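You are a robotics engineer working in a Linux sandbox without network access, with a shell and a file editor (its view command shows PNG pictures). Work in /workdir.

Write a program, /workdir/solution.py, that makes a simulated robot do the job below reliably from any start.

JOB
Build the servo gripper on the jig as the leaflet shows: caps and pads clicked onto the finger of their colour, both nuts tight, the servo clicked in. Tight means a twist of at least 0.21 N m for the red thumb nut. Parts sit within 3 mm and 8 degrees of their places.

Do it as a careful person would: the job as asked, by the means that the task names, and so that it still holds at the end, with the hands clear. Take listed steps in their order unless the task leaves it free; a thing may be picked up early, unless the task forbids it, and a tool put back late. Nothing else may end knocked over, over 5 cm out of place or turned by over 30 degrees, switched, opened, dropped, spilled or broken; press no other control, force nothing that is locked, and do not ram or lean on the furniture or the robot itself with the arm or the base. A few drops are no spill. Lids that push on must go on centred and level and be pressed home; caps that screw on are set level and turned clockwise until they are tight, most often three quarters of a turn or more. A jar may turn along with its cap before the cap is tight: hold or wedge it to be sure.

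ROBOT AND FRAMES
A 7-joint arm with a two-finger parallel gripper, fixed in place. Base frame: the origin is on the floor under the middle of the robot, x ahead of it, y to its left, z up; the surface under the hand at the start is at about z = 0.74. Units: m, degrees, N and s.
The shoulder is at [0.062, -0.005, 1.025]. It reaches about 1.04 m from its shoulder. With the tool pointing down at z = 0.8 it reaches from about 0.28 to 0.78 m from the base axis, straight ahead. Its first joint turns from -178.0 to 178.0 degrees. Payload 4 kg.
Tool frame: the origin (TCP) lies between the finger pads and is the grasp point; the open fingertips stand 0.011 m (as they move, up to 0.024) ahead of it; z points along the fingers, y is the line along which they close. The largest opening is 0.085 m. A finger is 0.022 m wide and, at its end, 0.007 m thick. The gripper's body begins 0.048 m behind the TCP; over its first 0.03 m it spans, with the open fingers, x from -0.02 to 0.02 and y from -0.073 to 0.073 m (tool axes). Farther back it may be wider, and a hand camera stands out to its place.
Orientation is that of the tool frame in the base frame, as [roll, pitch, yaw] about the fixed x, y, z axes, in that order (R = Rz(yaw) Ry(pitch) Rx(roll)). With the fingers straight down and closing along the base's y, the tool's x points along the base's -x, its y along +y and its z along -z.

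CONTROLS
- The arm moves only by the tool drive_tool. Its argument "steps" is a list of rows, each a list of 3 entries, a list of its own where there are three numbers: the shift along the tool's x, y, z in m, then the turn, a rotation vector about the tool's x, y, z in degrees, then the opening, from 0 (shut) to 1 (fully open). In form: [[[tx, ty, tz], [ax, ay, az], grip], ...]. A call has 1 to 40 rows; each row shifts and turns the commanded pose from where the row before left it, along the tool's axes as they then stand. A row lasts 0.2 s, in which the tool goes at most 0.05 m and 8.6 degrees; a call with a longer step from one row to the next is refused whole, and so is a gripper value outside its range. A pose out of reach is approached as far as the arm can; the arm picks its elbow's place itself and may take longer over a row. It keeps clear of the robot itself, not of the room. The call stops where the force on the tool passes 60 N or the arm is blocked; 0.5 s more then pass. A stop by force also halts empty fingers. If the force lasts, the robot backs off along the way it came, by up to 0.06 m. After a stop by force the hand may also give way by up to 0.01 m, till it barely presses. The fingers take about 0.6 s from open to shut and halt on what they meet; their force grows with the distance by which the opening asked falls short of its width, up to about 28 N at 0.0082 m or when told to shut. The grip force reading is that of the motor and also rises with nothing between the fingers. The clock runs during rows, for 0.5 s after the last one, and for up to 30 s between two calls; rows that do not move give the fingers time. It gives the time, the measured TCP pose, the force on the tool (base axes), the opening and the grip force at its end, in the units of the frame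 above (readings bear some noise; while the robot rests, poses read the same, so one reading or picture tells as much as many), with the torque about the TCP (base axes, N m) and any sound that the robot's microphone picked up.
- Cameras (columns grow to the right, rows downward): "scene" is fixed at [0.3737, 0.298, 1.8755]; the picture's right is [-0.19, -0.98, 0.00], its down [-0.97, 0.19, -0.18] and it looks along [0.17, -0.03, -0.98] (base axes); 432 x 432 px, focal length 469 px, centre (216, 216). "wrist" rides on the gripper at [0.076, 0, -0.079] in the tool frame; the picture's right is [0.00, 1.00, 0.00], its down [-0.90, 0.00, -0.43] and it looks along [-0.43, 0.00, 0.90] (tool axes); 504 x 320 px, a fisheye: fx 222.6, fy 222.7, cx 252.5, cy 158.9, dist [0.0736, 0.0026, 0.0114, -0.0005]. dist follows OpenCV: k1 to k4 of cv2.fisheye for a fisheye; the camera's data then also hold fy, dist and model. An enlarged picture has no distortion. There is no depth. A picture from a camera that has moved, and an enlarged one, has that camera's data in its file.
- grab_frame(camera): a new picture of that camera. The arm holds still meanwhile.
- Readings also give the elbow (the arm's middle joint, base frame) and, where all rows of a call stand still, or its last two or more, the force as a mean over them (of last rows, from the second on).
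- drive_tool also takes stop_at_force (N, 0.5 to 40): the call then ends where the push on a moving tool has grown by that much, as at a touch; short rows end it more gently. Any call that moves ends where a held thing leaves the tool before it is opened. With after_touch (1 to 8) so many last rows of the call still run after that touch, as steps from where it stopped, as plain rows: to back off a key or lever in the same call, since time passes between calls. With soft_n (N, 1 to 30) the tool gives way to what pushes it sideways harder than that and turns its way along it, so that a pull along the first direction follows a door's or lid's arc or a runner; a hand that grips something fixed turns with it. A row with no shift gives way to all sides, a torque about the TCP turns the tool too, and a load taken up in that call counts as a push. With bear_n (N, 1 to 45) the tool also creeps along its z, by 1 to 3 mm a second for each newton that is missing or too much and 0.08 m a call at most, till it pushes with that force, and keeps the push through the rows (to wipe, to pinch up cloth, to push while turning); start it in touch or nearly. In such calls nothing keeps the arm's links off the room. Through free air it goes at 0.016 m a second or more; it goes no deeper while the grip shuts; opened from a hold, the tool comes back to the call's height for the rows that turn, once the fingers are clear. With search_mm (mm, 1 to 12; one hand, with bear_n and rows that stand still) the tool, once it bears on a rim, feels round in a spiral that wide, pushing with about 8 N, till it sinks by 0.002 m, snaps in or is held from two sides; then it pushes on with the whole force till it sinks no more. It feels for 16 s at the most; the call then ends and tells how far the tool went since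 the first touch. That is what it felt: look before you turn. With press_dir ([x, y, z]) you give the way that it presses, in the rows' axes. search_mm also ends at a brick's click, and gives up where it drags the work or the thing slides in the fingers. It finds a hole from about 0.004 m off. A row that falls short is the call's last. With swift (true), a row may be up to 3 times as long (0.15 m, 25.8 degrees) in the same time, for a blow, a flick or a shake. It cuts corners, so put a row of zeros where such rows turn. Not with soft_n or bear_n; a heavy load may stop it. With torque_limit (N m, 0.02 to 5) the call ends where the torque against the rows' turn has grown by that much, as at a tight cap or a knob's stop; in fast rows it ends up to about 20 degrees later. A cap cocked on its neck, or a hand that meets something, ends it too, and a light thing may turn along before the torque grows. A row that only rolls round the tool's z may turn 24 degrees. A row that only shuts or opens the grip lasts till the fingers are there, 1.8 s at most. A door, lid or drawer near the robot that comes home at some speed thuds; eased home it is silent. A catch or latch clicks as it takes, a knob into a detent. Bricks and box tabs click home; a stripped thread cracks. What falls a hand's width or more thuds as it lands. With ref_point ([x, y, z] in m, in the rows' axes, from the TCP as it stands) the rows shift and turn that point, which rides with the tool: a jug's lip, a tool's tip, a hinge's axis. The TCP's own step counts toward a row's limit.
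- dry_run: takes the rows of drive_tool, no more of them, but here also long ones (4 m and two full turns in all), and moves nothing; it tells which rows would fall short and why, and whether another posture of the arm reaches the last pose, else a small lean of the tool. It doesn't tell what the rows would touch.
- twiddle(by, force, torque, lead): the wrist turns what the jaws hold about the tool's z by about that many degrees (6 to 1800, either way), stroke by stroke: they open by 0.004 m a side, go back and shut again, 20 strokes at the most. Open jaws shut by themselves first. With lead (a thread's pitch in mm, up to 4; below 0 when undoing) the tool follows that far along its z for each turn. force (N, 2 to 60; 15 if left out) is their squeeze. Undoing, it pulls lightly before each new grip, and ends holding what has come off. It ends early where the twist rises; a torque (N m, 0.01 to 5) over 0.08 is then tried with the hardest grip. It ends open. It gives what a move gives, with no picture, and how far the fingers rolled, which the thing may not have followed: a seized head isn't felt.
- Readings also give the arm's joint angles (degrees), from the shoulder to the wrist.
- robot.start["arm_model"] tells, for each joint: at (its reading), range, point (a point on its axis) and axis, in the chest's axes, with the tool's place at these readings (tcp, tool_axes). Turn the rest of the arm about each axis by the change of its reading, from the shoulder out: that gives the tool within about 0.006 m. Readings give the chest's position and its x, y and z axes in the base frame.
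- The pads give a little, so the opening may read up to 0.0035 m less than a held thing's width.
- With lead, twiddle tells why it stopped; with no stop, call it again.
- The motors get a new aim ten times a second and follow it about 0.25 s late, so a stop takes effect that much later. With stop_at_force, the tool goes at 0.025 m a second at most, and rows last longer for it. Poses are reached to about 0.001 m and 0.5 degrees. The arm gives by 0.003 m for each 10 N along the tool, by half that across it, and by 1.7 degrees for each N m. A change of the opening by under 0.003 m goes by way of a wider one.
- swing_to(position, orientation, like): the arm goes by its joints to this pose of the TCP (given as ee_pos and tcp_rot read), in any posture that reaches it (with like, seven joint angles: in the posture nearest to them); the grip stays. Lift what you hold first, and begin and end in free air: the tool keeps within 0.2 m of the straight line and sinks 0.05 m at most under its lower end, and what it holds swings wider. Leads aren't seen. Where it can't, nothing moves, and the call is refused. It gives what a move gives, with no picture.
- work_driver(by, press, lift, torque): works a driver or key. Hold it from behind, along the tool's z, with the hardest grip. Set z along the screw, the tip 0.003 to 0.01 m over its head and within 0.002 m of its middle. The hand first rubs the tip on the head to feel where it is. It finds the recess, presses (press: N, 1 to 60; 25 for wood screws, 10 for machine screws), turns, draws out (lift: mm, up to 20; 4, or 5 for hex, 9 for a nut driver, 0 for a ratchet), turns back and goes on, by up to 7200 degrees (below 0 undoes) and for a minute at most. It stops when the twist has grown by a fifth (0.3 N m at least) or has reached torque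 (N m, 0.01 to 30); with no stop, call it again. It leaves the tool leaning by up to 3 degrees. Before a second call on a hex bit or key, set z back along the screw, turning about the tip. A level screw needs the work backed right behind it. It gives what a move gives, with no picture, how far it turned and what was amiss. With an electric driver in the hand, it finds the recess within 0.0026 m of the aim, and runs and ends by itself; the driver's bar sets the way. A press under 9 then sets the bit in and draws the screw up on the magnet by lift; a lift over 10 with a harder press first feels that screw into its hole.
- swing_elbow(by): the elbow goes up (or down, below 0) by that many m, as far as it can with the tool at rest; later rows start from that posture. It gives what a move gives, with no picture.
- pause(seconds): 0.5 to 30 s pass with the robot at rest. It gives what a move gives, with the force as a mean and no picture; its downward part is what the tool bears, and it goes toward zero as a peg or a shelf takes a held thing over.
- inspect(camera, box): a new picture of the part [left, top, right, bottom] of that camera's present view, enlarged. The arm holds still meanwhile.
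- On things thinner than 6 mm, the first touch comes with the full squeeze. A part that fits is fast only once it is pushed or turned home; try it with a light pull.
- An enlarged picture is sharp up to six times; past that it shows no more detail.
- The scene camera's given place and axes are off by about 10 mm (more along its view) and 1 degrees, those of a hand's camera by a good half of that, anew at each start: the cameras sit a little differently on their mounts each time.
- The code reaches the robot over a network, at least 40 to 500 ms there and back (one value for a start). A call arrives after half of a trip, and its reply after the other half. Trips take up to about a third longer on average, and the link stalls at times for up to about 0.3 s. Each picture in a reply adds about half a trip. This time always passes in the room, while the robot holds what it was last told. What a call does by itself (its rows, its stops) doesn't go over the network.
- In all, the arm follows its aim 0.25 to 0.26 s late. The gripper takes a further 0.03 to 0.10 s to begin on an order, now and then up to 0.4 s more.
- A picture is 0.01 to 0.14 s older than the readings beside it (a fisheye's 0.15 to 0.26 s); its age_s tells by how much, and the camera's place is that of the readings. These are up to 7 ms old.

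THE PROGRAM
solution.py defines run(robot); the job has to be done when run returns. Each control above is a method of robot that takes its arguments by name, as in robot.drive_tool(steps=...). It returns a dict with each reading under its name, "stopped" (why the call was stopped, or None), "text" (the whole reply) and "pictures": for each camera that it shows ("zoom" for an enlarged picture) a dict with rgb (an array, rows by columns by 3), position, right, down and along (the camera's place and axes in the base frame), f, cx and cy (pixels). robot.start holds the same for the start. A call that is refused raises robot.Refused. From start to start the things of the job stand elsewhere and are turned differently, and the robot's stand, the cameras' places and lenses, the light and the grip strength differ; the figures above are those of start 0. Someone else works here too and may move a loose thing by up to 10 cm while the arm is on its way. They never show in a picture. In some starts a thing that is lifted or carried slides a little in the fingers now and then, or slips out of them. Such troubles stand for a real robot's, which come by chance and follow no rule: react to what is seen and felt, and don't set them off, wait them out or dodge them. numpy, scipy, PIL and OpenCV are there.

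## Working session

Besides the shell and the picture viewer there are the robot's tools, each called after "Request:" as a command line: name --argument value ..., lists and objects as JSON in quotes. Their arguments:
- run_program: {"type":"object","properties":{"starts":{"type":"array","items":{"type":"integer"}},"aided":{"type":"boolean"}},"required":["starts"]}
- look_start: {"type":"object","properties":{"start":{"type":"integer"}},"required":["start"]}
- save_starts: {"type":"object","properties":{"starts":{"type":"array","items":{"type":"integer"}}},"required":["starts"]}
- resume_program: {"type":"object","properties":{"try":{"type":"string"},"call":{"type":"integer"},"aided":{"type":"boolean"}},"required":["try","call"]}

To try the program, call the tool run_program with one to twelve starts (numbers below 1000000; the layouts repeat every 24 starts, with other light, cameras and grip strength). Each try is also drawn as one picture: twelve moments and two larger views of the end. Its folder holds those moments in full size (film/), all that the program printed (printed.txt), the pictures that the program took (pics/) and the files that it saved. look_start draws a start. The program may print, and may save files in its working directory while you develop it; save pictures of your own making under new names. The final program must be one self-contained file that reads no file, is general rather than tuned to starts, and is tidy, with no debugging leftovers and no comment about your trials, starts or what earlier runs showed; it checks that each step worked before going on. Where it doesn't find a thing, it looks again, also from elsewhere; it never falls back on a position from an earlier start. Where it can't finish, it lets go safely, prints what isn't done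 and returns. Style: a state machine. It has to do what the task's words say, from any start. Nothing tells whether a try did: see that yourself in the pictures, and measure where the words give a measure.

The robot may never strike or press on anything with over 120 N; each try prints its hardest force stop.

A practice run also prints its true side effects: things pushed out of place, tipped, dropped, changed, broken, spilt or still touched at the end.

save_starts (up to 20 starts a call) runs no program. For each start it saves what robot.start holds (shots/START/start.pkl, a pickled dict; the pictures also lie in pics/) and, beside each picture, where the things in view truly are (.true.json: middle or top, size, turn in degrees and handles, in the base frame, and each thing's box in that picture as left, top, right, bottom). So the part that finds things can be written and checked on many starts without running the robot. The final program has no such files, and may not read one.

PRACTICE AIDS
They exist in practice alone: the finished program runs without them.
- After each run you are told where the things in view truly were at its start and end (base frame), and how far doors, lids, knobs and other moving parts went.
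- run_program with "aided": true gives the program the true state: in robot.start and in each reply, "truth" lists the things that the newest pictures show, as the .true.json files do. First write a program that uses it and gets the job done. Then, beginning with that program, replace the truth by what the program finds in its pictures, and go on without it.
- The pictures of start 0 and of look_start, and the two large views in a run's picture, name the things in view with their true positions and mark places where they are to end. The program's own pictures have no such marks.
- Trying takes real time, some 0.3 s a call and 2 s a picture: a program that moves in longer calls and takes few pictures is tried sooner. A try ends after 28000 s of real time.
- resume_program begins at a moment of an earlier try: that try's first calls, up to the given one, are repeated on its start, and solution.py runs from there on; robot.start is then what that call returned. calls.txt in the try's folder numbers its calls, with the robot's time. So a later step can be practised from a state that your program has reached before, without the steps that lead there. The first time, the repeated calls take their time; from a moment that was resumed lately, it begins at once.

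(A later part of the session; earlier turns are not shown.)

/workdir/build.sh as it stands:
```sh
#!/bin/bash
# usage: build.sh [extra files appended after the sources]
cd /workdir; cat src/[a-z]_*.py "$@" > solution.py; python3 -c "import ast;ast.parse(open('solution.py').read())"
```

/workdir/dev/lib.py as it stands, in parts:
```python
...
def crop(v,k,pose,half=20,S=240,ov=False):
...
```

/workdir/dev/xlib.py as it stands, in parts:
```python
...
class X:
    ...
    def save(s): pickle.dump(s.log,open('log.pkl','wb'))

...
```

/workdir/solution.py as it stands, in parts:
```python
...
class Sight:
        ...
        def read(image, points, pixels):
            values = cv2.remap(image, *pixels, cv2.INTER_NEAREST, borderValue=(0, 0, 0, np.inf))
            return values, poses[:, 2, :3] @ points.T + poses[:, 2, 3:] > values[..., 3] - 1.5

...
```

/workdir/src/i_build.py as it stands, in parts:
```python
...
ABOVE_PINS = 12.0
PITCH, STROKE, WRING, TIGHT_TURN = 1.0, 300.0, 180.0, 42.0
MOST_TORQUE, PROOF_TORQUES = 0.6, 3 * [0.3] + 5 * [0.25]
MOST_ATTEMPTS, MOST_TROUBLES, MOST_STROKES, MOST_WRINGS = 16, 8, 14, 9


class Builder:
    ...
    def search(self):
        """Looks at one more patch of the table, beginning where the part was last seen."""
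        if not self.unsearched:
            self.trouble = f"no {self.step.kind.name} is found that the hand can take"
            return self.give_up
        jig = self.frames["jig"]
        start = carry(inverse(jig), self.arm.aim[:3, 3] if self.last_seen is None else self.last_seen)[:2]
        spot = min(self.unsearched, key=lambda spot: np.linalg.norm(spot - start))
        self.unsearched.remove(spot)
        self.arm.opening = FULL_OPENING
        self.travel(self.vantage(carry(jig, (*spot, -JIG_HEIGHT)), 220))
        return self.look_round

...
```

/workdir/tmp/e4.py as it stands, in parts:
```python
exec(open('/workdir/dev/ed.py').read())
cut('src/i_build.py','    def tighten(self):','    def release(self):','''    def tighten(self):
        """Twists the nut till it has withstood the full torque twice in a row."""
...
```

```bash
cd /workdir && awk '/^  tighten/{n++} n==1' runs/035_start122/detail.txt | head -52 | cut -c1-150; grep -n "NUT" src/b_parts.py | head
```

```text
  tighten
   #519 1003s pause F[0.5 0.0 0.0] Tz 0.02 g35.5 rel[2.9 1.7 -0.9 -0.0 0.6 50.3] aim[1.3 -0.1 -0.8 0.1 -0.0 -0.1] q7 -26 
   #521 1005s d3 F[-0.7 -0.1 -0.5] Tz 0.02 g35.5 rel[1.9 2.2 -1.3 -0.4 0.5 -9.9] aim[-0.3 1.3 -1.2 -0.1 0.1 -0.3] q7 8 
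   #522 1006s d1 F[-0.3 -0.6 -0.5] Tz 0.01 g35.5 rel[1.7 1.8 -0.9 -0.1 0.2 -9.6] aim[-0.3 1.8 -1.2 -0.1 0.5 0.0] q7 8 
   #523 1008s d2 F[0.1 -0.8 -0.1] Tz -0.02 g35.5 rel[2.2 0.8 4.8 0.0 0.2 -9.6] aim[0.4 1.0 -0.5 0.0 0.5 -0.0] q7 8 
   #524 1009s d1 F[-0.1 -0.4 0.5] Tz 0.00 g27.2 rel[2.3 0.7 4.4 -0.2 0.2 -9.6] aim[0.6 0.8 -0.9 -0.2 0.5 0.0] q7 8 
   #525 1010s d1 F[0.8 0.3 -0.1] Tz 0.17 g27.2 rel[2.1 1.1 4.5 0.1 -0.2 7.9] aim[0.6 1.1 -0.8 0.2 0.1 -0.5] q7 -2 
   #526 1012s d1 F[-0.3 -0.4 0.1] Tz -0.01 g34.7 rel[2.0 1.2 4.5 0.1 -0.0 8.2] aim[0.5 1.2 -0.8 0.2 0.3 -0.2] q7 -2 
   #527 1013s d2 F[0.4 0.8 0.1] Tz 0.02 g34.7 rel[1.9 0.9 -0.6 0.1 -0.0 8.2] aim[0.4 1.0 -0.9 0.2 0.3 -0.2] q7 -2 
   #528 1014s pause F[0.4 0.1 -0.1] Tz 0.00 g34.7 rel[1.8 0.9 -0.3 0.1 -0.0 8.2] aim[0.3 1.0 -0.6 0.2 0.3 -0.2] q7 -2 
   #530 1017s d4 F[1.2 0.8 0.4] Tz -0.01 g34.7 rel[2.2 1.4 -1.0 0.1 -0.1 -82.1] aim[-1.4 0.7 -1.3 -0.2 0.1 -0.5] q7 67 
   #531 1018s d1 F[0.2 0.7 -0.2] Tz 0.00 g34.7 rel[2.1 1.4 -0.9 0.1 -0.1 -81.8] aim[-1.4 0.6 -1.2 -0.2 0.1 -0.2] q7 67 
   #532 1020s d2 F[0.2 -0.1 -0.4] Tz 0.00 g34.7 rel[2.0 0.7 4.0 0.1 -0.1 -81.8] aim[-0.7 0.5 -1.3 -0.2 0.1 -0.2] q7 67 
   #533 1021s d1 F[0.9 0.3 -0.2] Tz -0.02 g27.3 rel[2.0 0.7 3.9 0.1 -0.1 -81.8] aim[-0.7 0.5 -1.4 -0.2 0.1 -0.2] q7 67 
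   #534 1026s d8 F[-0.8 -0.4 -0.1] Tz 0.20 g27.9 rel[2.1 1.0 4.0 -0.2 -0.0 98.2] aim[0.9 -0.6 -1.3 0.2 -0.0 -0.2] q7 -55 
   #535 1027s d1 F[0.9 -0.3 0.0] Tz 0.02 g35.6 rel[2.0 1.0 4.0 -0.2 -0.0 98.2] aim[1.0 -0.5 -1.3 0.2 -0.0 -0.2] q7 -55 
   #536 1029s d2 F[0.0 -0.3 -0.9] Tz 0.01 g35.6 rel[2.6 1.3 -0.8 -0.2 -0.0 98.2] aim[1.2 -1.1 -1.1 0.2 -0.0 -0.2] q7 -55 
   #537 1030s pause F[-0.5 0.8 0.7] Tz 0.02 g35.6 rel[2.6 1.2 -0.5 -0.2 -0.0 98.2] aim[1.1 -1.1 -0.8 0.2 -0.0 -0.2] q7 -55 
   #539 1034s d8 F[0.2 0.1 -0.9] Tz 0.04 g35.6 rel[2.4 1.1 -0.6 -0.1 -0.0 -82.1] aim[-1.0 0.9 -0.9 -0.4 0.0 -0.5] q7 66 
   #540 1035s d1 F[0.0 0.0 0.3] Tz 0.00 g35.6 rel[2.4 1.3 -0.5 -0.1 -0.0 -81.8] aim[-1.2 1.0 -0.8 -0.4 0.0 -0.2] q7 66 
   #541 1036s d2 F[0.8 0.0 0.7] Tz -0.01 g35.6 rel[2.3 1.0 3.9 -0.0 -0.1 -81.8] aim[-0.9 0.8 -1.4 -0.3 0.0 -0.2] q7 66 
   #542 1038s d1 F[0.2 0.1 1.5] Tz -0.05 g28.2 rel[2.2 1.0 3.5 -0.0 -0.1 -81.8] aim[-0.9 0.7 -1.8 -0.3 0.0 -0.2] q7 66 
   #543 1042s d8 F[0.3 1.0 0.0] Tz 0.19 g28.2 rel[2.3 -0.5 3.9 0.0 -0.0 98.1] aim[-0.5 -0.6 -1.4 0.3 -0.1 -0.3] q7 -56 
   #544 1044s d1 F[-0.3 0.2 1.1] Tz -0.03 g34.7 rel[2.0 0.3 3.7 0.0 -0.0 98.1] aim[0.3 -0.4 -1.6 0.3 -0.1 -0.3] q7 -56 
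   #545 1045s d2 F[0.1 0.0 0.9] Tz 0.01 g34.7 rel[2.6 0.9 -0.9 0.0 -0.0 98.1] aim[0.8 -1.0 -1.2 0.3 -0.1 -0.3] q7 -57 
   #546 1046s pause F[0.6 -0.5 0.0] Tz 0.00 g34.7 rel[2.3 0.7 -0.9 0.0 -0.0 98.1] aim[0.7 -0.7 -1.2 0.3 -0.1 -0.3] q7 -57 
   #548 1050s d8 F[0.1 0.3 -0.2] Tz 0.04 g34.7 rel[2.2 0.9 -1.8 -0.1 0.1 -82.1] aim[-0.9 0.7 -2.1 -0.5 0.1 -0.5] q7 66 
   #549 1052s d1 F[0.2 -0.3 -0.7] Tz 0.01 g34.7 rel[1.7 0.8 -1.7 -0.1 0.1 -81.8] aim[-0.9 0.1 -2.0 -0.4 0.1 -0.2] q7 65 
   #550 1053s d2 F[0.8 -0.4 0.3] Tz 0.02 g34.7 rel[1.6 1.2 3.3 -0.1 0.1 -81.8] aim[-1.2 0.1 -2.0 -0.4 0.1 -0.2] q7 65 
   #551 1054s d1 F[0.3 1.1 -0.8] Tz -0.02 g27.8 rel[1.7 1.2 3.3 -0.1 0.1 -81.8] aim[-1.2 0.2 -2.0 -0.4 0.1 -0.2] q7 65 
   #552 1059s d8 F[-0.1 0.2 1.1] Tz 0.14 g27.8 rel[2.3 0.5 3.6 -0.3 0.2 98.0] aim[0.4 -0.7 -1.7 0.3 0.2 -0.4] q7 -57 
   #553 1060s d1 F[-0.3 0.2 -0.6] Tz 0.02 g34.8 rel[2.2 0.5 3.6 -0.3 0.1 98.1] aim[0.5 -0.6 -1.7 0.2 0.2 -0.3] q7 -57 
   #554 1062s d2 F[0.1 0.3 -1.2] Tz -0.04 g34.8 rel[3.2 1.1 -1.1 -0.3 0.2 98.1] aim[0.9 -1.7 -1.4 0.3 0.2 -0.3] q7 -57 
   #555 1063s pause F[-0.5 -0.1 -0.1] Tz 0.02 g34.8 rel[2.6 0.9 -0.5 -0.3 0.2 98.1] aim[0.8 -1.0 -0.8 0.3 0.2 -0.3] q7 -57 
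   #557 1067s d8 F[0.4 -0.6 -0.5] Tz 0.02 g34.8 rel[1.7 1.5 -0.8 -0.1 -0.0 -81.9] aim[-1.6 0.2 -1.1 -0.4 0.0 -0.3] q7 65 
   #558 1068s d1 F[-0.1 -0.4 -0.3] Tz 0.00 g34.8 rel[1.8 1.5 -0.9 -0.2 -0.1 -81.6] aim[-1.5 0.4 -1.2 -0.4 -0.1 -0.0] q7 65 
   #559 1069s d2 F[0.8 0.0 -0.1] Tz 0.00 g34.8 rel[2.3 1.3 4.5 -0.1 -0.2 -81.6] aim[-1.3 0.8 -0.8 -0.3 -0.1 -0.0] q7 65 
   #560 1071s d1 F[0.9 0.4 -0.6] Tz -0.02 g27.9 rel[2.2 1.2 4.3 -0.1 -0.2 -81.6] aim[-1.2 0.7 -1.0 -0.3 -0.1 -0.0] q7 65 
   #561 1075s d8 F[-0.6 0.3 -0.1] Tz 0.27 g27.9 rel[2.1 1.2 4.0 0.2 -0.0 98.1] aim[1.2 -0.6 -1.3 0.4 -0.2 -0.3] q7 -56 
   #562 1076s d1 F[-0.2 0.2 0.8] Tz -0.01 g35.1 rel[2.0 1.0 3.6 0.1 0.1 98.2] aim[1.0 -0.5 -1.7 0.4 -0.1 -0.2] q7 -56 
   #563 1078s d2 F[0.5 -0.6 0.4] Tz 0.02 g35.1 rel[1.9 1.1 -1.4 0.1 0.1 98.2] aim[1.1 -0.4 -1.7 0.4 -0.1 -0.2] q7 -56 
   #564 1079s pause F[0.5 0.7 -0.5] Tz 0.03 g35.1 rel[1.8 0.9 -0.9 0.0 -0.0 98.2] aim[1.0 -0.3 -1.2 0.3 -0.1 -0.2] q7 -56 
   #566 1083s d8 F[-0.2 -0.1 0.3] Tz 0.01 g35.1 rel[2.3 1.3 -1.3 -0.0 -0.1 -81.9] aim[-1.3 0.8 -1.6 -0.3 0.0 -0.3] q7 66 
   #567 1084s d1 F[1.1 0.2 -0.1] Tz -0.01 g35.1 rel[2.3 1.2 -1.0 0.0 -0.1 -81.7] aim[-1.1 0.8 -1.3 -0.2 0.0 -0.1] q7 65 
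   #568 1085s d2 F[-0.1 -0.2 0.3] Tz 0.00 g35.1 rel[2.3 1.2 4.0 0.0 -0.1 -81.7] aim[-1.2 0.9 -1.3 -0.2 0.0 -0.1] q7 65 
   #569 1087s d1 F[-0.1 0.0 -0.2] Tz -0.01 g27.7 rel[2.3 1.2 3.9 0.0 -0.1 -81.7] aim[-1.1 0.8 -1.4 -0.2 0.0 -0.1] q7 65 
   #570 1092s d8 F[-0.7 -1.0 -0.1] Tz 0.11 g27.7 rel[2.5 0.8 4.1 -0.2 0.0 97.9] aim[0.7 -1.0 -1.2 0.2 0.1 -0.5] q7 -55 
   #571 1093s d1 F[-0.2 -0.4 -0.4] Tz 0.02 g34.8 rel[2.5 0.8 4.0 -0.2 0.0 98.4] aim[0.7 -1.0 -1.3 0.2 0.1 -0.0] q7 -56 
   #572 1094s d2 F[0.0 -0.5 -0.2] Tz -0.02 g34.8 rel[2.2 0.7 -0.7 -0.2 0.0 98.4] aim[0.6 -0.7 -1.0 0.2 0.1 -0.0] q7 -56 
   #573 1096s pause F[0.5 0.1 -0.1] Tz 0.00 g34.8 rel[2.2 0.7 -0.6 -0.2 0.0 98.4] aim[0.6 -0.7 -0.9 0.2 0.1 -0.0] q7 -56 
   #575 1100s d8 F[-0.6 0.1 -0.3] Tz 0.02 g34.8 rel[2.1 0.5 -1.1 -0.2 -0.1 -81.9] aim[-0.5 0.5 -1.4 -0.4 -0.1 -0.3] q7 67 
   #576 1101s d1 F[0.2 0.0 0.3] Tz -0.03 g34.8 rel[1.8 0.7 -0.8 -0.1 -0.2 -81.5] aim[-0.7 0.2 -1.1 -0.3 -0.1 0.1] q7 67 
236:NUT = Kind("thumb nut", "red", [Solid(FLUTES, 3.3, 16), Solid(circle((0, 0), 8), 0, 3.3)],
247:KINDS = [PALM, COVER, *FINGERS.values(), *GEAR_ARMS.values(), LINK, SERVO, NUT, PINION, *PADS.values(),
263:    *[Step(NUT, flat(*stud, 30), 8, "palm", "screw") for stud in STUDS],
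```

```bash
cd /workdir && python3 - <<'E'
p='src/i_build.py';s=open(p).read()
def sub(a,b):
    global s
    assert s.count(a)==1,a
    s=s.replace(a,b)
sub("PITCH, STROKE, WRING, TIGHT_TURN = 1.0, 300.0, 180.0, 42.0\n",
    "PITCH, STROKE, TIGHT_TURN = 1.0, 300.0, 42.0\nWRING = 187.0  # no whole number of the nut's flutes, so that each new grip meets them differently\n")
sub("= 16, 8, 14, 9\n","= 16, 8, 14, 18\n")
sub('''            self.trouble = f"no {self.step.kind.name} is found that the hand can take"
''','''            name = self.step.kind.name
            self.trouble = f"the dropped {name} isn't found" if self.fallen else f"no {name} is found that can be taken"
''')
open(p,'w').write(s)
E
./build.sh && cp solution.py tmp/plain_v4.py && diff tmp/plain_v3.py solution.py; awk 'length>120' solution.py; python3 dev/lint.py 2>&1 | tail -5
```

```text
1813c1813,1814
< PITCH, STROKE, WRING, TIGHT_TURN = 1.0, 300.0, 180.0, 42.0
---
> PITCH, STROKE, TIGHT_TURN = 1.0, 300.0, 42.0
> WRING = 187.0  # no whole number of the nut's flutes, so that each new grip meets them differently
1815c1816
< MOST_ATTEMPTS, MOST_TROUBLES, MOST_STROKES, MOST_WRINGS = 16, 8, 14, 9
---
> MOST_ATTEMPTS, MOST_TROUBLES, MOST_STROKES, MOST_WRINGS = 16, 8, 14, 18
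1955c1956,1957
<             self.trouble = f"no {self.step.kind.name} is found that the hand can take"
---
>             name = self.step.kind.name
>             self.trouble = f"the dropped {name} isn't found" if self.fallen else f"no {name} is found that can be taken"
unused def __post_init__
attrs never read set()
```

Request:
run_program --starts '[240,241,242,243,246,248,249,251,257,259,261,262]'

```text
start 240: the program ran to its end; ended at 1553 s after 860 calls; force stops 0; side effects: none; picture: runs/037_start240/film.png
truly, at the start (base frame, m): black palm plate middle [0.524, 0.331, 0.759], turned -77.0 degrees; orange finger middle [0.503, -0.003, 0.754], turned -93.0 degrees; orange gear arm middle [0.719, 0.017, 0.745], turned 7.0 degrees; white link middle [0.65, -0.093, 0.745], turned -99.0 degrees; green finger middle [0.612, 0.562, 0.754], turned -94.0 degrees; green gear arm middle [0.73, 0.421, 0.745], turned -143.0 degrees; white link middle [0.79, 0.548, 0.745], turned 115.0 degrees; brass pinion middle [0.535, -0.206, 0.749], turned -95.0 degrees; blue cover plate middle [0.565, 0.437, 0.747], turned -85.0 degrees; metal spacer middle [0.732, -0.114, 0.746], turned -107.0 degrees; metal spacer middle [0.61, -0.032, 0.746], turned -174.0 degrees; orange retaining cap middle [0.628, 0.017, 0.747], turned 168.0 degrees; orange retaining cap middle [0.451, -0.105, 0.747], turned 32.0 degrees; orange fingertip pad middle [0.464, 0.25, 0.75], turned -45.0 degrees; green retaining cap middle [0.427, -0.149, 0.747], turned 113.0 degrees; green retaining cap middle [0.829, -0.116, 0.747], turned 62.0 degrees
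truly, at the end (base frame, m): black palm plate middle [0.585, 0.17, 0.767], turned -90.0 degrees; orange finger middle [0.669, 0.108, 0.762], turned -90.0 degrees; orange gear arm middle [0.587, 0.126, 0.764], turned -90.0 degrees; white link middle [0.644, 0.22, 0.764], turned -115.0 degrees; green finger middle [0.669, 0.232, 0.762], turned -90.0 degrees; green gear arm middle [0.587, 0.213, 0.764], turned -90.0 degrees; white link middle [0.644, 0.12, 0.764], turned -65.0 degrees; blue cover plate middle [0.585, 0.17, 0.777], turned -90.0 degrees; orange retaining cap middle [0.607, 0.09, 0.776], turned -177.0 degrees; orange retaining cap middle [0.657, 0.09, 0.776], turned 64.0 degrees; orange fingertip pad middle [0.723, 0.125, 0.769], turned -90.0 degrees; green retaining cap middle [0.607, 0.249, 0.776], turned 158.0 degrees; green retaining cap middle [0.657, 0.249, 0.776], turned 107.0 degrees; green fingertip pad middle [0.723, 0.215, 0.769], turned -90.0 degrees; red thumb nut middle [0.505, 0.17, 0.786], turned 125.0 degrees; red thumb nut middle [0.665, 0.17, 0.786], turned -169.0 degrees
The gripper is built.

start 241: the program ran to its end; ended at 1382 s after 765 calls; force stops 0; side effects: none; picture: runs/037_start241/film.png
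truly, at the start (base frame, m): black palm plate middle [0.225, 0.515, 0.759], turned -47.0 degrees; orange finger middle [0.444, 0.188, 0.754], turned -45.0 degrees; orange gear arm middle [0.52, 0.311, 0.745], turned -63.0 degrees; white link middle [0.647, 0.372, 0.745], turned 101.0 degrees; green finger middle [0.067, 0.655, 0.754], turned -43.0 degrees; green gear arm middle [0.348, 0.681, 0.745], turned -153.0 degrees; white link middle [0.304, 0.805, 0.745], turned 146.0 degrees; brass pinion middle [0.599, 0.153, 0.749], turned 61.0 degrees; blue cover plate middle [0.14, 0.591, 0.747], turned -56.0 degrees; metal spacer middle [0.417, 0.277, 0.746], turned -51.0 degrees; metal spacer middle [0.583, 0.089, 0.746], turned 131.0 degrees; orange retaining cap middle [0.745, 0.243, 0.747], turned 88.0 degrees; orange retaining cap middle [0.654, 0.115, 0.747], turned -90.0 degrees; orange fingertip pad middle [0.234, 0.317, 0.75], turned -111.0 degrees; green retaining cap middle [0.396, 0.232, 0.747], turned -109.0 degrees; green retaining cap middle [0.542, 0.178, 0.747], turned 143.0 degrees
truly, at the end (base frame, m): black palm plate middle [0.364, 0.393, 0.767], turned -45.0 degrees; orange finger middle [0.468, 0.408, 0.762], turned -45.0 degrees; orange gear arm middle [0.397, 0.364, 0.764], turned -45.0 degrees; white link middle [0.37, 0.469, 0.764], turned 110.0 degrees; green finger middle [0.38, 0.496, 0.762], turned -45.0 degrees; green gear arm middle [0.335, 0.425, 0.764], turned -45.0 degrees; white link middle [0.441, 0.399, 0.764], turned -20.0 degrees; blue cover plate middle [0.364, 0.393, 0.777], turned -45.0 degrees; orange retaining cap middle [0.471, 0.388, 0.776], turned 119.0 degrees; orange retaining cap middle [0.436, 0.352,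 0.776], turned -59.0 degrees; orange fingertip pad middle [0.494, 0.458, 0.769], turned -44.0 degrees; green retaining cap middle [0.324, 0.464, 0.776], turned -80.0 degrees; green retaining cap middle [0.359, 0.5, 0.776], turned -171.0 degrees; green fingertip pad middle [0.43, 0.522, 0.769], turned -45.0 degrees; red thumb nut middle [0.42, 0.45, 0.786], turned 21.0 degrees; red thumb nut middle [0.308, 0.336, 0.786], turned -163.0 degrees
The gripper is built.

start 242: the program ran to its end; ended at 1503 s after 872 calls; force stops 0; side effects: none; picture: runs/037_start242/film.png
truly, at the start (base frame, m): black palm plate middle [0.372, 0.352, 0.759], turned -38.0 degrees; orange finger middle [0.585, 0.048, 0.754], turned -63.0 degrees; orange gear arm middle [0.711, 0.191, 0.745], turned -45.0 degrees; white link middle [0.94, 0.107, 0.745], turned 11.0 degrees; green finger middle [0.2, 0.503, 0.754], turned 163.0 degrees; green gear arm middle [0.482, 0.469, 0.745], turned -78.0 degrees; white link middle [0.457, 0.661, 0.745], turned -8.0 degrees; brass pinion middle [0.738, 0.08, 0.749], turned 136.0 degrees; blue cover plate middle [0.328, 0.468, 0.747], turned -42.0 degrees; metal spacer middle [0.684, 0.124, 0.746], turned 19.0 degrees; metal spacer middle [0.78, -0.005, 0.746], turned 141.0 degrees; orange retaining cap middle [0.719, 0.029, 0.747], turned -90.0 degrees; orange retaining cap middle [0.818, 0.019, 0.747], turned -92.0 degrees; orange fingertip pad middle [0.792, 0.144, 0.75], turned -153.0 degrees; green retaining cap middle [0.641, -0.015, 0.747], turned 39.0 degrees; green retaining cap middle [0.623, -0.092, 0.747], turned -62.0 degrees
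truly, at the end (base frame, m): orange finger middle [0.609, 0.267, 0.762], turned -45.0 degrees; orange gear arm middle [0.538, 0.222, 0.764], turned -45.0 degrees; white link middle [0.582, 0.258, 0.764], turned -20.0 degrees; green finger middle [0.521, 0.355, 0.762], turned -45.0 degrees; green gear arm middle [0.477, 0.284, 0.764], turned -45.0 degrees; white link middle [0.512, 0.328, 0.764], turned 110.0 degrees; blue cover plate middle [0.505, 0.251, 0.777], turned -45.0 degrees; orange retaining cap middle [0.578, 0.211, 0.776], turned -75.0 degrees; orange retaining cap middle [0.613, 0.247, 0.776], turned -54.0 degrees; orange fingertip pad middle [0.636, 0.317, 0.769], turned -44.0 degrees; green retaining cap middle [0.465, 0.323, 0.776], turned 81.0 degrees; green retaining cap middle [0.501, 0.358, 0.776], turned -1.0 degrees; green fingertip pad middle [0.572, 0.381, 0.769], turned -45.0 degrees; red thumb nut middle [0.562, 0.308, 0.786], turned -102.0 degrees; red thumb nut middle [0.449, 0.194, 0.786], turned 117.0 degrees; gripper servo middle [0.494, 0.228, 0.797], turned -45.0 degrees
The gripper is built.

start 243: the program ran to its end; ended at 1289 s after 780 calls; force stops 0; side effects: none; picture: runs/037_start243/film.png
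truly, at the start (base frame, m): black palm plate middle [0.237, 0.512, 0.759], turned -48.0 degrees; orange finger middle [0.494, 0.238, 0.754], turned -34.0 degrees; orange gear arm middle [0.609, 0.369, 0.745], turned 80.0 degrees; white link middle [0.741, 0.177, 0.745], turned -87.0 degrees; green finger middle [0.028, 0.651, 0.754], turned 77.0 degrees; green gear arm middle [0.305, 0.736, 0.745], turned 70.0 degrees; white link middle [0.209, 0.809, 0.745], turned 11.0 degrees; brass pinion middle [0.674, 0.142, 0.749], turned -155.0 degrees; blue cover plate middle [0.168, 0.614, 0.747], turned -43.0 degrees; orange fingertip pad middle [0.712, 0.492, 0.75], turned -91.0 degrees; green fingertip pad middle [0.405, 0.249, 0.75], turned -16.0 degrees; red thumb nut middle [0.266, 0.342, 0.748], turned -131.0 degrees; red thumb nut middle [0.593, 0.201, 0.748], turned 24.0 degrees; gripper servo middle [0.553, 0.143, 0.759], turned 5.0 degrees
truly, at the end (base frame, m): black palm plate middle [0.399, 0.428, 0.767], turned -45.0 degrees; orange finger middle [0.503, 0.443, 0.762], turned -45.0 degrees; orange gear arm middle [0.432, 0.399, 0.764], turned -45.0 degrees; white link middle [0.405, 0.505, 0.764], turned -70.0 degrees; green finger middle [0.415, 0.532, 0.762], turned -45.0 degrees; green gear arm middle [0.37, 0.46, 0.764], turned -45.0 degrees; white link middle [0.476, 0.434, 0.764], turned -20.0 degrees; blue cover plate middle [0.399, 0.428, 0.777], turned -45.0 degrees; orange retaining cap middle [0.471, 0.387, 0.776], turned -145.0 degrees; orange retaining cap middle [0.507, 0.423, 0.776], turned 96.0 degrees; orange fingertip pad middle [0.529, 0.494, 0.769], turned 134.0 degrees; green retaining cap middle [0.394, 0.535, 0.776], turned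 -69.0 degrees; green retaining cap middle [0.359, 0.5, 0.776], turned -53.0 degrees; green fingertip pad middle [0.465, 0.558, 0.769], turned -45.0 degrees; red thumb nut middle [0.456, 0.484, 0.786], turned 48.0 degrees; red thumb nut middle [0.343, 0.371, 0.786], turned -80.0 degrees
The gripper is built.

start 246: the program ran to its end; ended at 1521 s after 816 calls; force stops 0; side effects: none; picture: runs/037_start246/film.png
truly, at the start (base frame, m): black palm plate middle [0.309, 0.35, 0.759], turned -39.0 degrees; orange finger middle [0.479, 0.118, 0.754], turned -83.0 degrees; orange gear arm middle [0.723, 0.247, 0.745], turned -30.0 degrees; white link middle [0.853, 0.13, 0.745], turned -132.0 degrees; green finger middle [0.179, 0.517, 0.754], turned 25.0 degrees; green gear arm middle [0.419, 0.519, 0.745], turned -9.0 degrees; white link middle [0.369, 0.636, 0.745], turned 103.0 degrees; brass pinion middle [0.698, 0.067, 0.749], turned 99.0 degrees; blue cover plate middle [0.261, 0.422, 0.747], turned -47.0 degrees; metal spacer middle [0.834, 0.04, 0.746], turned 120.0 degrees; metal spacer middle [0.62, 0.224, 0.746], turned -145.0 degrees; orange retaining cap middle [0.575, 0.18, 0.747], turned 124.0 degrees; orange retaining cap middle [0.791, 0.077, 0.747], turned 128.0 degrees; orange fingertip pad middle [0.634, -0.078, 0.75], turned 57.0 degrees; green retaining cap middle [0.329, 0.233, 0.747], turned -128.0 degrees; green retaining cap middle [0.71, 0.122, 0.747], turned -175.0 degrees
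truly, at the end (base frame, m): black palm plate middle [0.47, 0.286, 0.767], turned -45.0 degrees; orange finger middle [0.574, 0.302, 0.762], turned -45.0 degrees; orange gear arm middle [0.503, 0.258, 0.764], turned -45.0 degrees; white link middle [0.547, 0.293, 0.764], turned 160.0 degrees; green finger middle [0.486, 0.39, 0.762], turned -45.0 degrees; green gear arm middle [0.442, 0.319, 0.764], turned -45.0 degrees; white link middle [0.476, 0.363, 0.764], turned 110.0 degrees; blue cover plate middle [0.47, 0.287, 0.777], turned -45.0 degrees; orange retaining cap middle [0.542, 0.246, 0.776], turned 136.0 degrees; orange retaining cap middle [0.577, 0.282, 0.776], turned 159.0 degrees; orange fingertip pad middle [0.6, 0.353, 0.769], turned 136.0 degrees; green retaining cap middle [0.43, 0.358, 0.776], turned -126.0 degrees; green retaining cap middle [0.465, 0.394, 0.776], turned -142.0 degrees; green fingertip pad middle [0.536, 0.416, 0.769], turned 135.0 degrees; red thumb nut middle [0.414, 0.23, 0.786], turned 83.0 degrees; red thumb nut middle [0.527, 0.343, 0.786], turned -156.0 degrees
The gripper is built.

start 248: the program ran to its end; ended at 1160 s after 714 calls; force stops 0; side effects: none; picture: runs/037_start248/film.png
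truly, at the start (base frame, m): black palm plate middle [0.272, 0.386, 0.759], turned -41.0 degrees; orange finger middle [0.496, 0.157, 0.754], turned -52.0 degrees; orange gear arm middle [0.668, 0.318, 0.745], turned -3.0 degrees; white link middle [0.649, -0.086, 0.745], turned 109.0 degrees; green finger middle [0.134, 0.547, 0.754], turned 111.0 degrees; green gear arm middle [0.369, 0.547, 0.745], turned 148.0 degrees; white link middle [0.329, 0.659, 0.745], turned -94.0 degrees; brass pinion middle [0.631, 0.155, 0.749], turned -139.0 degrees; blue cover plate middle [0.207, 0.473, 0.747], turned -49.0 degrees; metal spacer middle [0.721, 0.135, 0.746], turned -144.0 degrees; metal spacer middle [0.561, 0.249, 0.746], turned 125.0 degrees; orange retaining cap middle [0.396, 0.151, 0.747], turned -175.0 degrees; orange retaining cap middle [0.823, 0.079, 0.747], turned 75.0 degrees; orange fingertip pad middle [0.721, 0.218, 0.75], turned 93.0 degrees; green retaining cap middle [0.608, 0.098, 0.747], turned 65.0 degrees; green retaining cap middle [0.603, 0.263, 0.747], turned 104.0 degrees
truly, at the end (base frame, m): black palm plate middle [0.435, 0.322, 0.767], turned -45.0 degrees; orange finger middle [0.539, 0.337, 0.762], turned -45.0 degrees; orange gear arm middle [0.468, 0.293, 0.764], turned -45.0 degrees; white link middle [0.512, 0.329, 0.764], turned -20.0 degrees; green finger middle [0.451, 0.426, 0.762], turned -45.0 degrees; green gear arm middle [0.406, 0.355, 0.764], turned -45.0 degrees; white link middle [0.441, 0.399, 0.764], turned 109.0 degrees; blue cover plate middle [0.435, 0.322, 0.777], turned -45.0 degrees; orange retaining cap middle [0.507, 0.281, 0.776], turned -176.0 degrees; orange retaining cap middle [0.542, 0.317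, 0.776], turned 104.0 degrees; orange fingertip pad middle [0.564, 0.388, 0.769], turned 136.0 degrees; green retaining cap middle [0.43, 0.429, 0.776], turned 96.0 degrees; green retaining cap middle [0.395, 0.394, 0.776], turned 118.0 degrees; green fingertip pad middle [0.501, 0.452, 0.769], turned 135.0 degrees; red thumb nut middle [0.491, 0.379, 0.786], turned 147.0 degrees; red thumb nut middle [0.379, 0.265, 0.786], turned 138.0 degrees
The gripper is built.

start 249: the program ran to its end; ended at 1342 s after 801 calls; force stops 0; side effects: none; picture: runs/037_start249/film.png
truly, at the start (base frame, m): black palm plate middle [0.293, 0.355, 0.759], turned -44.0 degrees; orange finger middle [0.573, 0.115, 0.754], turned 136.0 degrees; orange gear arm middle [0.727, 0.219, 0.745], turned -35.0 degrees; white link middle [0.897, 0.203, 0.745], turned 45.0 degrees; green finger middle [0.377, 0.688, 0.754], turned 53.0 degrees; green gear arm middle [0.421, 0.488, 0.745], turned -31.0 degrees; white link middle [0.356, 0.582, 0.745], turned -39.0 degrees; brass pinion middle [0.673, 0.391, 0.749], turned 165.0 degrees; blue cover plate middle [0.249, 0.491, 0.747], turned -61.0 degrees; metal spacer middle [0.627, 0.227, 0.746], turned 73.0 degrees; metal spacer middle [0.806, 0.172, 0.746], turned -15.0 degrees; orange retaining cap middle [0.444, 0.068, 0.747], turned 7.0 degrees; orange retaining cap middle [0.719, 0.129, 0.747], turned 45.0 degrees; orange fingertip pad middle [0.639, 0.012, 0.75], turned -139.0 degrees; green retaining cap middle [0.706, 0.022, 0.747], turned -145.0 degrees; green retaining cap middle [0.817, 0.116, 0.747], turned -1.0 degrees
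truly, at the end (base frame, m): black palm plate middle [0.47, 0.287, 0.767], turned -45.0 degrees; orange finger middle [0.574, 0.302, 0.762], turned -45.0 degrees; orange gear arm middle [0.502, 0.257, 0.764], turned -45.0 degrees; white link middle [0.547, 0.293, 0.764], turned -20.0 degrees; green finger middle [0.486, 0.39, 0.762], turned -45.0 degrees; green gear arm middle [0.441, 0.319, 0.764], turned -45.0 degrees; white link middle [0.476, 0.363, 0.764], turned -70.0 degrees; blue cover plate middle [0.47, 0.287, 0.777], turned -45.0 degrees; orange retaining cap middle [0.542, 0.246, 0.776], turned 22.0 degrees; orange retaining cap middle [0.577, 0.282, 0.776], turned 60.0 degrees; orange fingertip pad middle [0.6, 0.352, 0.769], turned -45.0 degrees; green retaining cap middle [0.43, 0.358, 0.776], turned -97.0 degrees; green retaining cap middle [0.465, 0.393, 0.776], turned 31.0 degrees; green fingertip pad middle [0.536, 0.416, 0.769], turned -44.0 degrees; red thumb nut middle [0.414, 0.23, 0.786], turned -76.0 degrees; red thumb nut middle [0.527, 0.343, 0.786], turned -21.0 degrees
The gripper is built.

start 251: the program ran to its end; ended at 1338 s after 756 calls; force stops 0; side effects: none; picture: runs/037_start251/film.png
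truly, at the start (base frame, m): black palm plate middle [0.291, 0.491, 0.759], turned -54.0 degrees; orange finger middle [0.497, 0.202, 0.754], turned -41.0 degrees; orange gear arm middle [0.628, 0.31, 0.745], turned -54.0 degrees; white link middle [0.774, 0.192, 0.745], turned 86.0 degrees; green finger middle [0.116, 0.607, 0.754], turned -83.0 degrees; green gear arm middle [0.403, 0.639, 0.745], turned 111.0 degrees; white link middle [0.211, 0.717, 0.745], turned 168.0 degrees; brass pinion middle [0.849, 0.26, 0.749], turned -16.0 degrees; blue cover plate middle [0.208, 0.535, 0.747], turned -44.0 degrees; metal spacer middle [0.676, 0.168, 0.746], turned 48.0 degrees; orange retaining cap middle [0.623, 0.205, 0.747], turned -26.0 degrees; orange retaining cap middle [0.643, 0.138, 0.747], turned 170.0 degrees; orange fingertip pad middle [0.514, 0.128, 0.75], turned 63.0 degrees; green retaining cap middle [0.688, 0.211, 0.747], turned -29.0 degrees; green retaining cap middle [0.454, 0.248, 0.747], turned 31.0 degrees; green fingertip pad middle [0.721, 0.13, 0.75], turned -60.0 degrees
truly, at the end (base frame, m): orange finger middle [0.539, 0.408, 0.762], turned -45.0 degrees; orange gear arm middle [0.468, 0.364, 0.764], turned -45.0 degrees; white link middle [0.441, 0.469, 0.764], turned 109.0 degrees; green finger middle [0.451, 0.496, 0.762], turned -45.0 degrees; green gear arm middle [0.406, 0.425, 0.764], turned -45.0 degrees; white link middle [0.512, 0.399, 0.764], turned -20.0 degrees; blue cover plate middle [0.435, 0.393, 0.777], turned -45.0 degrees; orange retaining cap middle [0.507, 0.352, 0.776], turned -13.0 degrees; orange retaining cap middle [0.542, 0.388, 0.776], turned -161.0 degrees; orange fingertip pad middle [0.565,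 0.458, 0.769], turned 135.0 degrees; green retaining cap middle [0.395, 0.465, 0.776], turned 16.0 degrees; green retaining cap middle [0.43, 0.5, 0.776], turned -28.0 degrees; green fingertip pad middle [0.501, 0.522, 0.769], turned -46.0 degrees; red thumb nut middle [0.492, 0.449, 0.786], turned 64.0 degrees; red thumb nut middle [0.379, 0.336, 0.786], turned 29.0 degrees; gripper servo middle [0.423, 0.37, 0.797], turned -45.0 degrees
The gripper is built.

start 257: the program ran to its end; ended at 1209 s after 751 calls; force stops 0; side effects: none; picture: runs/037_start257/film.png
truly, at the start (base frame, m): black palm plate middle [0.569, 0.387, 0.759], turned -85.0 degrees; orange finger middle [0.49, 0.031, 0.754], turned -9.0 degrees; orange gear arm middle [0.582, 0.027, 0.745], turned -94.0 degrees; white link middle [0.672, 0.032, 0.745], turned 79.0 degrees; green finger middle [0.447, 0.625, 0.754], turned -7.0 degrees; green gear arm middle [0.658, 0.51, 0.745], turned -103.0 degrees; white link middle [0.77, 0.433, 0.745], turned -130.0 degrees; brass pinion middle [0.526, -0.151, 0.749], turned 155.0 degrees; blue cover plate middle [0.48, 0.474, 0.747], turned -92.0 degrees; metal spacer middle [0.391, 0.075, 0.746], turned 121.0 degrees; metal spacer middle [0.696, -0.043, 0.746], turned -62.0 degrees; orange retaining cap middle [0.74, -0.035, 0.747], turned -63.0 degrees; orange retaining cap middle [0.594, 0.107, 0.747], turned 72.0 degrees; orange fingertip pad middle [0.58, -0.144, 0.75], turned 116.0 degrees; green retaining cap middle [0.386, 0.134, 0.747], turned -96.0 degrees; green retaining cap middle [0.386, 0.218, 0.747], turned 84.0 degrees
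truly, at the end (base frame, m): black palm plate middle [0.535, 0.22, 0.767], turned -90.0 degrees; orange finger middle [0.62, 0.157, 0.762], turned -90.0 degrees; orange gear arm middle [0.538, 0.177, 0.764], turned -90.0 degrees; white link middle [0.594, 0.27, 0.764], turned 65.0 degrees; green finger middle [0.619, 0.282, 0.762], turned -90.0 degrees; green gear arm middle [0.538, 0.264, 0.764], turned -90.0 degrees; white link middle [0.594, 0.17, 0.764], turned 115.0 degrees; blue cover plate middle [0.535, 0.22, 0.777], turned -90.0 degrees; orange retaining cap middle [0.557, 0.141, 0.776], turned 43.0 degrees; orange retaining cap middle [0.607, 0.14, 0.776], turned 4.0 degrees; orange fingertip pad middle [0.674, 0.174, 0.769], turned 90.0 degrees; green retaining cap middle [0.607, 0.299, 0.776], turned -82.0 degrees; green retaining cap middle [0.557, 0.299, 0.776], turned 82.0 degrees; green fingertip pad middle [0.673, 0.265, 0.769], turned -92.0 degrees; red thumb nut middle [0.615, 0.22, 0.786], turned 67.0 degrees; red thumb nut middle [0.455, 0.22, 0.786], turned -123.0 degrees
The gripper is built.

start 259: the program ran to its end; ended at 1395 s after 710 calls; force stops 0; side effects: none; picture: runs/037_start259/film.png
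truly, at the start (base frame, m): black palm plate middle [0.24, 0.487, 0.759], turned -45.0 degrees; orange finger middle [0.456, 0.262, 0.754], turned -45.0 degrees; orange gear arm middle [0.64, 0.422, 0.745], turned -34.0 degrees; white link middle [0.722, 0.277, 0.745], turned 45.0 degrees; green finger middle [0.076, 0.648, 0.754], turned 146.0 degrees; green gear arm middle [0.287, 0.644, 0.745], turned -51.0 degrees; white link middle [0.34, 0.841, 0.745], turned 82.0 degrees; brass pinion middle [0.486, 0.178, 0.749], turned -118.0 degrees; blue cover plate middle [0.165, 0.558, 0.747], turned -44.0 degrees; metal spacer middle [0.53, 0.238, 0.746], turned 30.0 degrees; metal spacer middle [0.588, 0.115, 0.746], turned 42.0 degrees; orange retaining cap middle [0.707, 0.138, 0.747], turned 141.0 degrees; orange retaining cap middle [0.67, 0.294, 0.747], turned 1.0 degrees; orange fingertip pad middle [0.273, 0.312, 0.75], turned -151.0 degrees; green retaining cap middle [0.533, 0.331, 0.747], turned 8.0 degrees; green retaining cap middle [0.756, 0.466, 0.747], turned -68.0 degrees
truly, at the end (base frame, m): black palm plate middle [0.399, 0.428, 0.767], turned -45.0 degrees; orange finger middle [0.503, 0.443, 0.762], turned -45.0 degrees; orange gear arm middle [0.431, 0.399, 0.764], turned -45.0 degrees; white link middle [0.406, 0.505, 0.764], turned 110.0 degrees; green finger middle [0.415, 0.532, 0.762], turned -45.0 degrees; green gear arm middle [0.37, 0.46, 0.764], turned -45.0 degrees; white link middle [0.476, 0.434, 0.764], turned -20.0 degrees; blue cover plate middle [0.399, 0.428, 0.777], turned -45.0 degrees; orange retaining cap middle [0.507, 0.423, 0.776], turned 168.0 degrees; orange retaining cap middle [0.471, 0.388, 0.776], turned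 13.0 degrees; orange fingertip pad middle [0.529, 0.493, 0.769], turned 135.0 degrees; green retaining cap middle [0.359, 0.5, 0.776], turned 38.0 degrees; green retaining cap middle [0.394, 0.535, 0.776], turned -34.0 degrees; green fingertip pad middle [0.465, 0.558, 0.769], turned -45.0 degrees; red thumb nut middle [0.456, 0.485, 0.786], turned 88.0 degrees; red thumb nut middle [0.343, 0.371, 0.786], turned 144.0 degrees
The gripper is built.

start 261: the program ran to its end; ended at 1166 s after 712 calls; force stops 0; side effects: none; picture: runs/037_start261/film.png
truly, at the start (base frame, m): black palm plate middle [0.347, 0.325, 0.759], turned -32.0 degrees; orange finger middle [0.492, 0.056, 0.754], turned -169.0 degrees; orange gear arm middle [0.71, 0.144, 0.745], turned -51.0 degrees; white link middle [0.635, -0.013, 0.745], turned 110.0 degrees; green finger middle [0.113, 0.471, 0.754], turned 28.0 degrees; green gear arm middle [0.463, 0.526, 0.745], turned -179.0 degrees; white link middle [0.268, 0.55, 0.745], turned -48.0 degrees; brass pinion middle [0.597, 0.121, 0.749], turned -32.0 degrees; blue cover plate middle [0.292, 0.418, 0.747], turned -45.0 degrees; metal spacer middle [0.746, 0.191, 0.746], turned -42.0 degrees; orange retaining cap middle [0.857, 0.06, 0.747], turned 44.0 degrees; orange retaining cap middle [0.779, 0.109, 0.747], turned 132.0 degrees; orange fingertip pad middle [0.96, 0.222, 0.75], turned 69.0 degrees; green retaining cap middle [0.668, 0.032, 0.747], turned -47.0 degrees; green retaining cap middle [0.636, 0.079, 0.747], turned -104.0 degrees; green fingertip pad middle [0.705, -0.142, 0.75], turned 54.0 degrees
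truly, at the end (base frame, m): black palm plate middle [0.506, 0.251, 0.767], turned -45.0 degrees; orange finger middle [0.609, 0.266, 0.762], turned -45.0 degrees; orange gear arm middle [0.538, 0.222, 0.764], turned -45.0 degrees; white link middle [0.512, 0.328, 0.764], turned -70.0 degrees; green finger middle [0.522, 0.355, 0.762], turned -45.0 degrees; green gear arm middle [0.477, 0.284, 0.764], turned -45.0 degrees; white link middle [0.583, 0.257, 0.764], turned -21.0 degrees; blue cover plate middle [0.506, 0.252, 0.777], turned -45.0 degrees; orange retaining cap middle [0.613, 0.246, 0.776], turned 71.0 degrees; orange retaining cap middle [0.578, 0.21, 0.776], turned 145.0 degrees; orange fingertip pad middle [0.636, 0.317, 0.769], turned 135.0 degrees; green retaining cap middle [0.501, 0.358, 0.776], turned -2.0 degrees; green retaining cap middle [0.466, 0.323, 0.776], turned -73.0 degrees; green fingertip pad middle [0.572, 0.381, 0.769], turned 135.0 degrees; red thumb nut middle [0.449, 0.194, 0.786], turned -131.0 degrees; red thumb nut middle [0.562, 0.308, 0.786], turned 25.0 degrees
The gripper is built.

start 262: the program ran to its end; ended at 1218 s after 693 calls; force stops 0; side effects: none; picture: runs/037_start262/film.png
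truly, at the start (base frame, m): black palm plate middle [0.484, 0.281, 0.759], turned -92.0 degrees; orange finger middle [0.393, 0.051, 0.754], turned -40.0 degrees; orange gear arm middle [0.66, -0.107, 0.745], turned -144.0 degrees; white link middle [0.728, -0.306, 0.745], turned 166.0 degrees; green finger middle [0.431, 0.534, 0.754], turned -170.0 degrees; green gear arm middle [0.677, 0.326, 0.745], turned -83.0 degrees; white link middle [0.63, 0.425, 0.745], turned 135.0 degrees; brass pinion middle [0.758, -0.185, 0.749], turned -131.0 degrees; blue cover plate middle [0.481, 0.393, 0.747], turned -103.0 degrees; metal spacer middle [0.574, -0.038, 0.746], turned 2.0 degrees; metal spacer middle [0.535, -0.003, 0.746], turned -100.0 degrees; orange retaining cap middle [0.457, -0.325, 0.747], turned 121.0 degrees; orange retaining cap middle [0.473, -0.103, 0.747], turned 19.0 degrees; orange fingertip pad middle [0.398, -0.306, 0.75], turned 47.0 degrees; green retaining cap middle [0.579, -0.289, 0.747], turned -179.0 degrees; green retaining cap middle [0.567, -0.151, 0.747], turned 29.0 degrees
truly, at the end (base frame, m): black palm plate middle [0.535, 0.12, 0.767], turned -90.0 degrees; orange finger middle [0.62, 0.058, 0.762], turned -90.0 degrees; orange gear arm middle [0.538, 0.077, 0.764], turned -90.0 degrees; white link middle [0.594, 0.07, 0.764], turned 115.0 degrees; green finger middle [0.62, 0.182, 0.762], turned -90.0 degrees; green gear arm middle [0.538, 0.164, 0.764], turned -90.0 degrees; white link middle [0.594, 0.17, 0.764], turned 65.0 degrees; blue cover plate middle [0.536, 0.12, 0.777], turned -90.0 degrees; orange retaining cap middle [0.608, 0.041, 0.776], turned 137.0 degrees; orange retaining cap middle [0.558, 0.041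, 0.776], turned 35.0 degrees; orange fingertip pad middle [0.674, 0.075, 0.769], turned 90.0 degrees; green retaining cap middle [0.608, 0.199, 0.776], turned -134.0 degrees; green retaining cap middle [0.558, 0.199, 0.776], turned 59.0 degrees; green fingertip pad middle [0.674, 0.165, 0.769], turned 89.0 degrees; red thumb nut middle [0.615, 0.12, 0.786], turned -91.0 degrees; red thumb nut middle [0.455, 0.12, 0.786], turned -139.0 degrees
The gripper is built.
```

```bash
cd /workdir && cmp solution.py runs/037_start240/solution.py && echo "final file = tried file" && python3 - <<'E'
from PIL import Image, ImageDraw
import glob
ds=sorted(glob.glob('runs/037_start*'))
W=Image.new('RGB',(1920,1200))
for i,d in enumerate(ds):
    im=Image.open(d+'/film.png').crop((640,600,1280,900))
    ImageDraw.Draw(im).text((5,285),d,fill='white')
    W.paste(im,((i%3)*640,(i//3)*300))
W.save('tmp/ends_037.png')
E
```

```text
final file = tried file
```

View /workdir/tmp/ends_037.png

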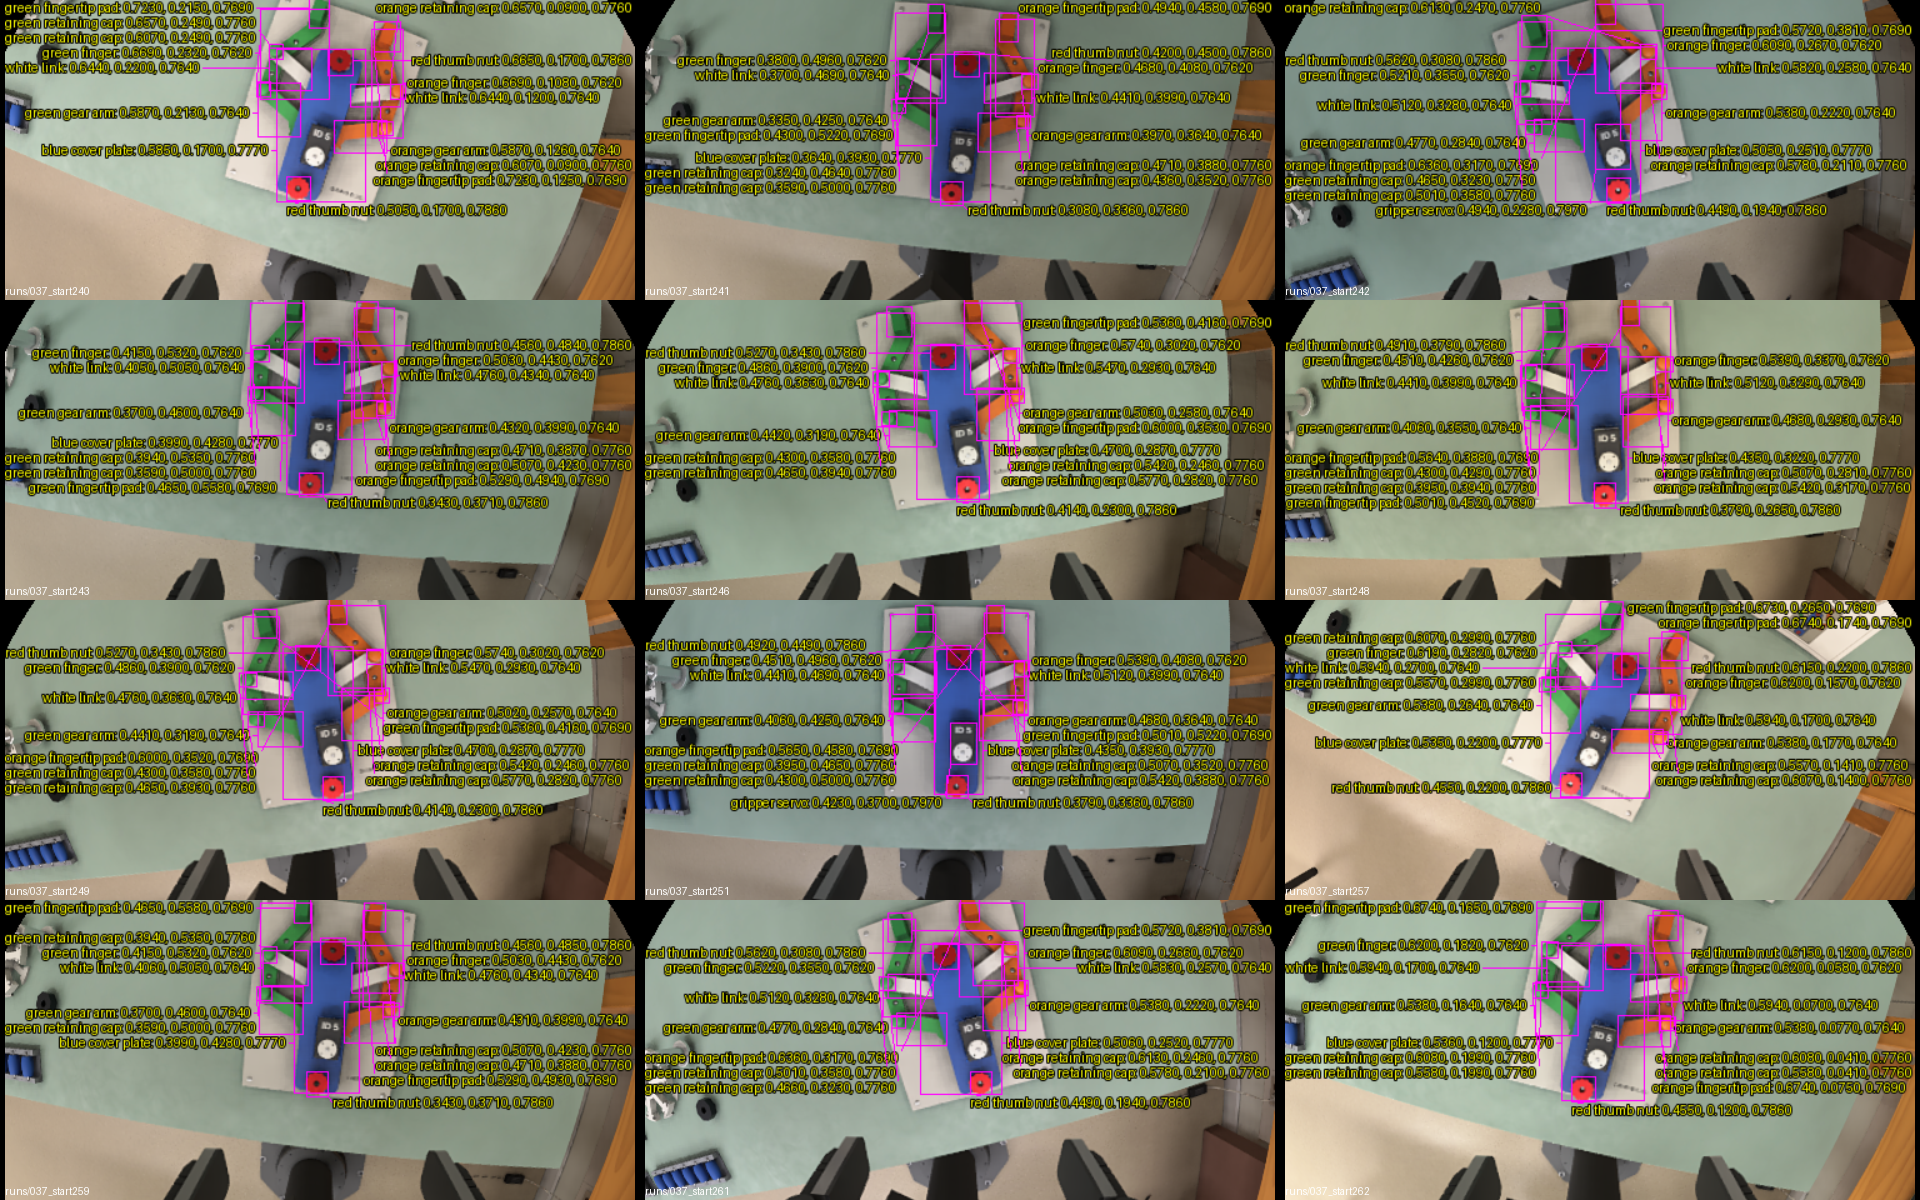

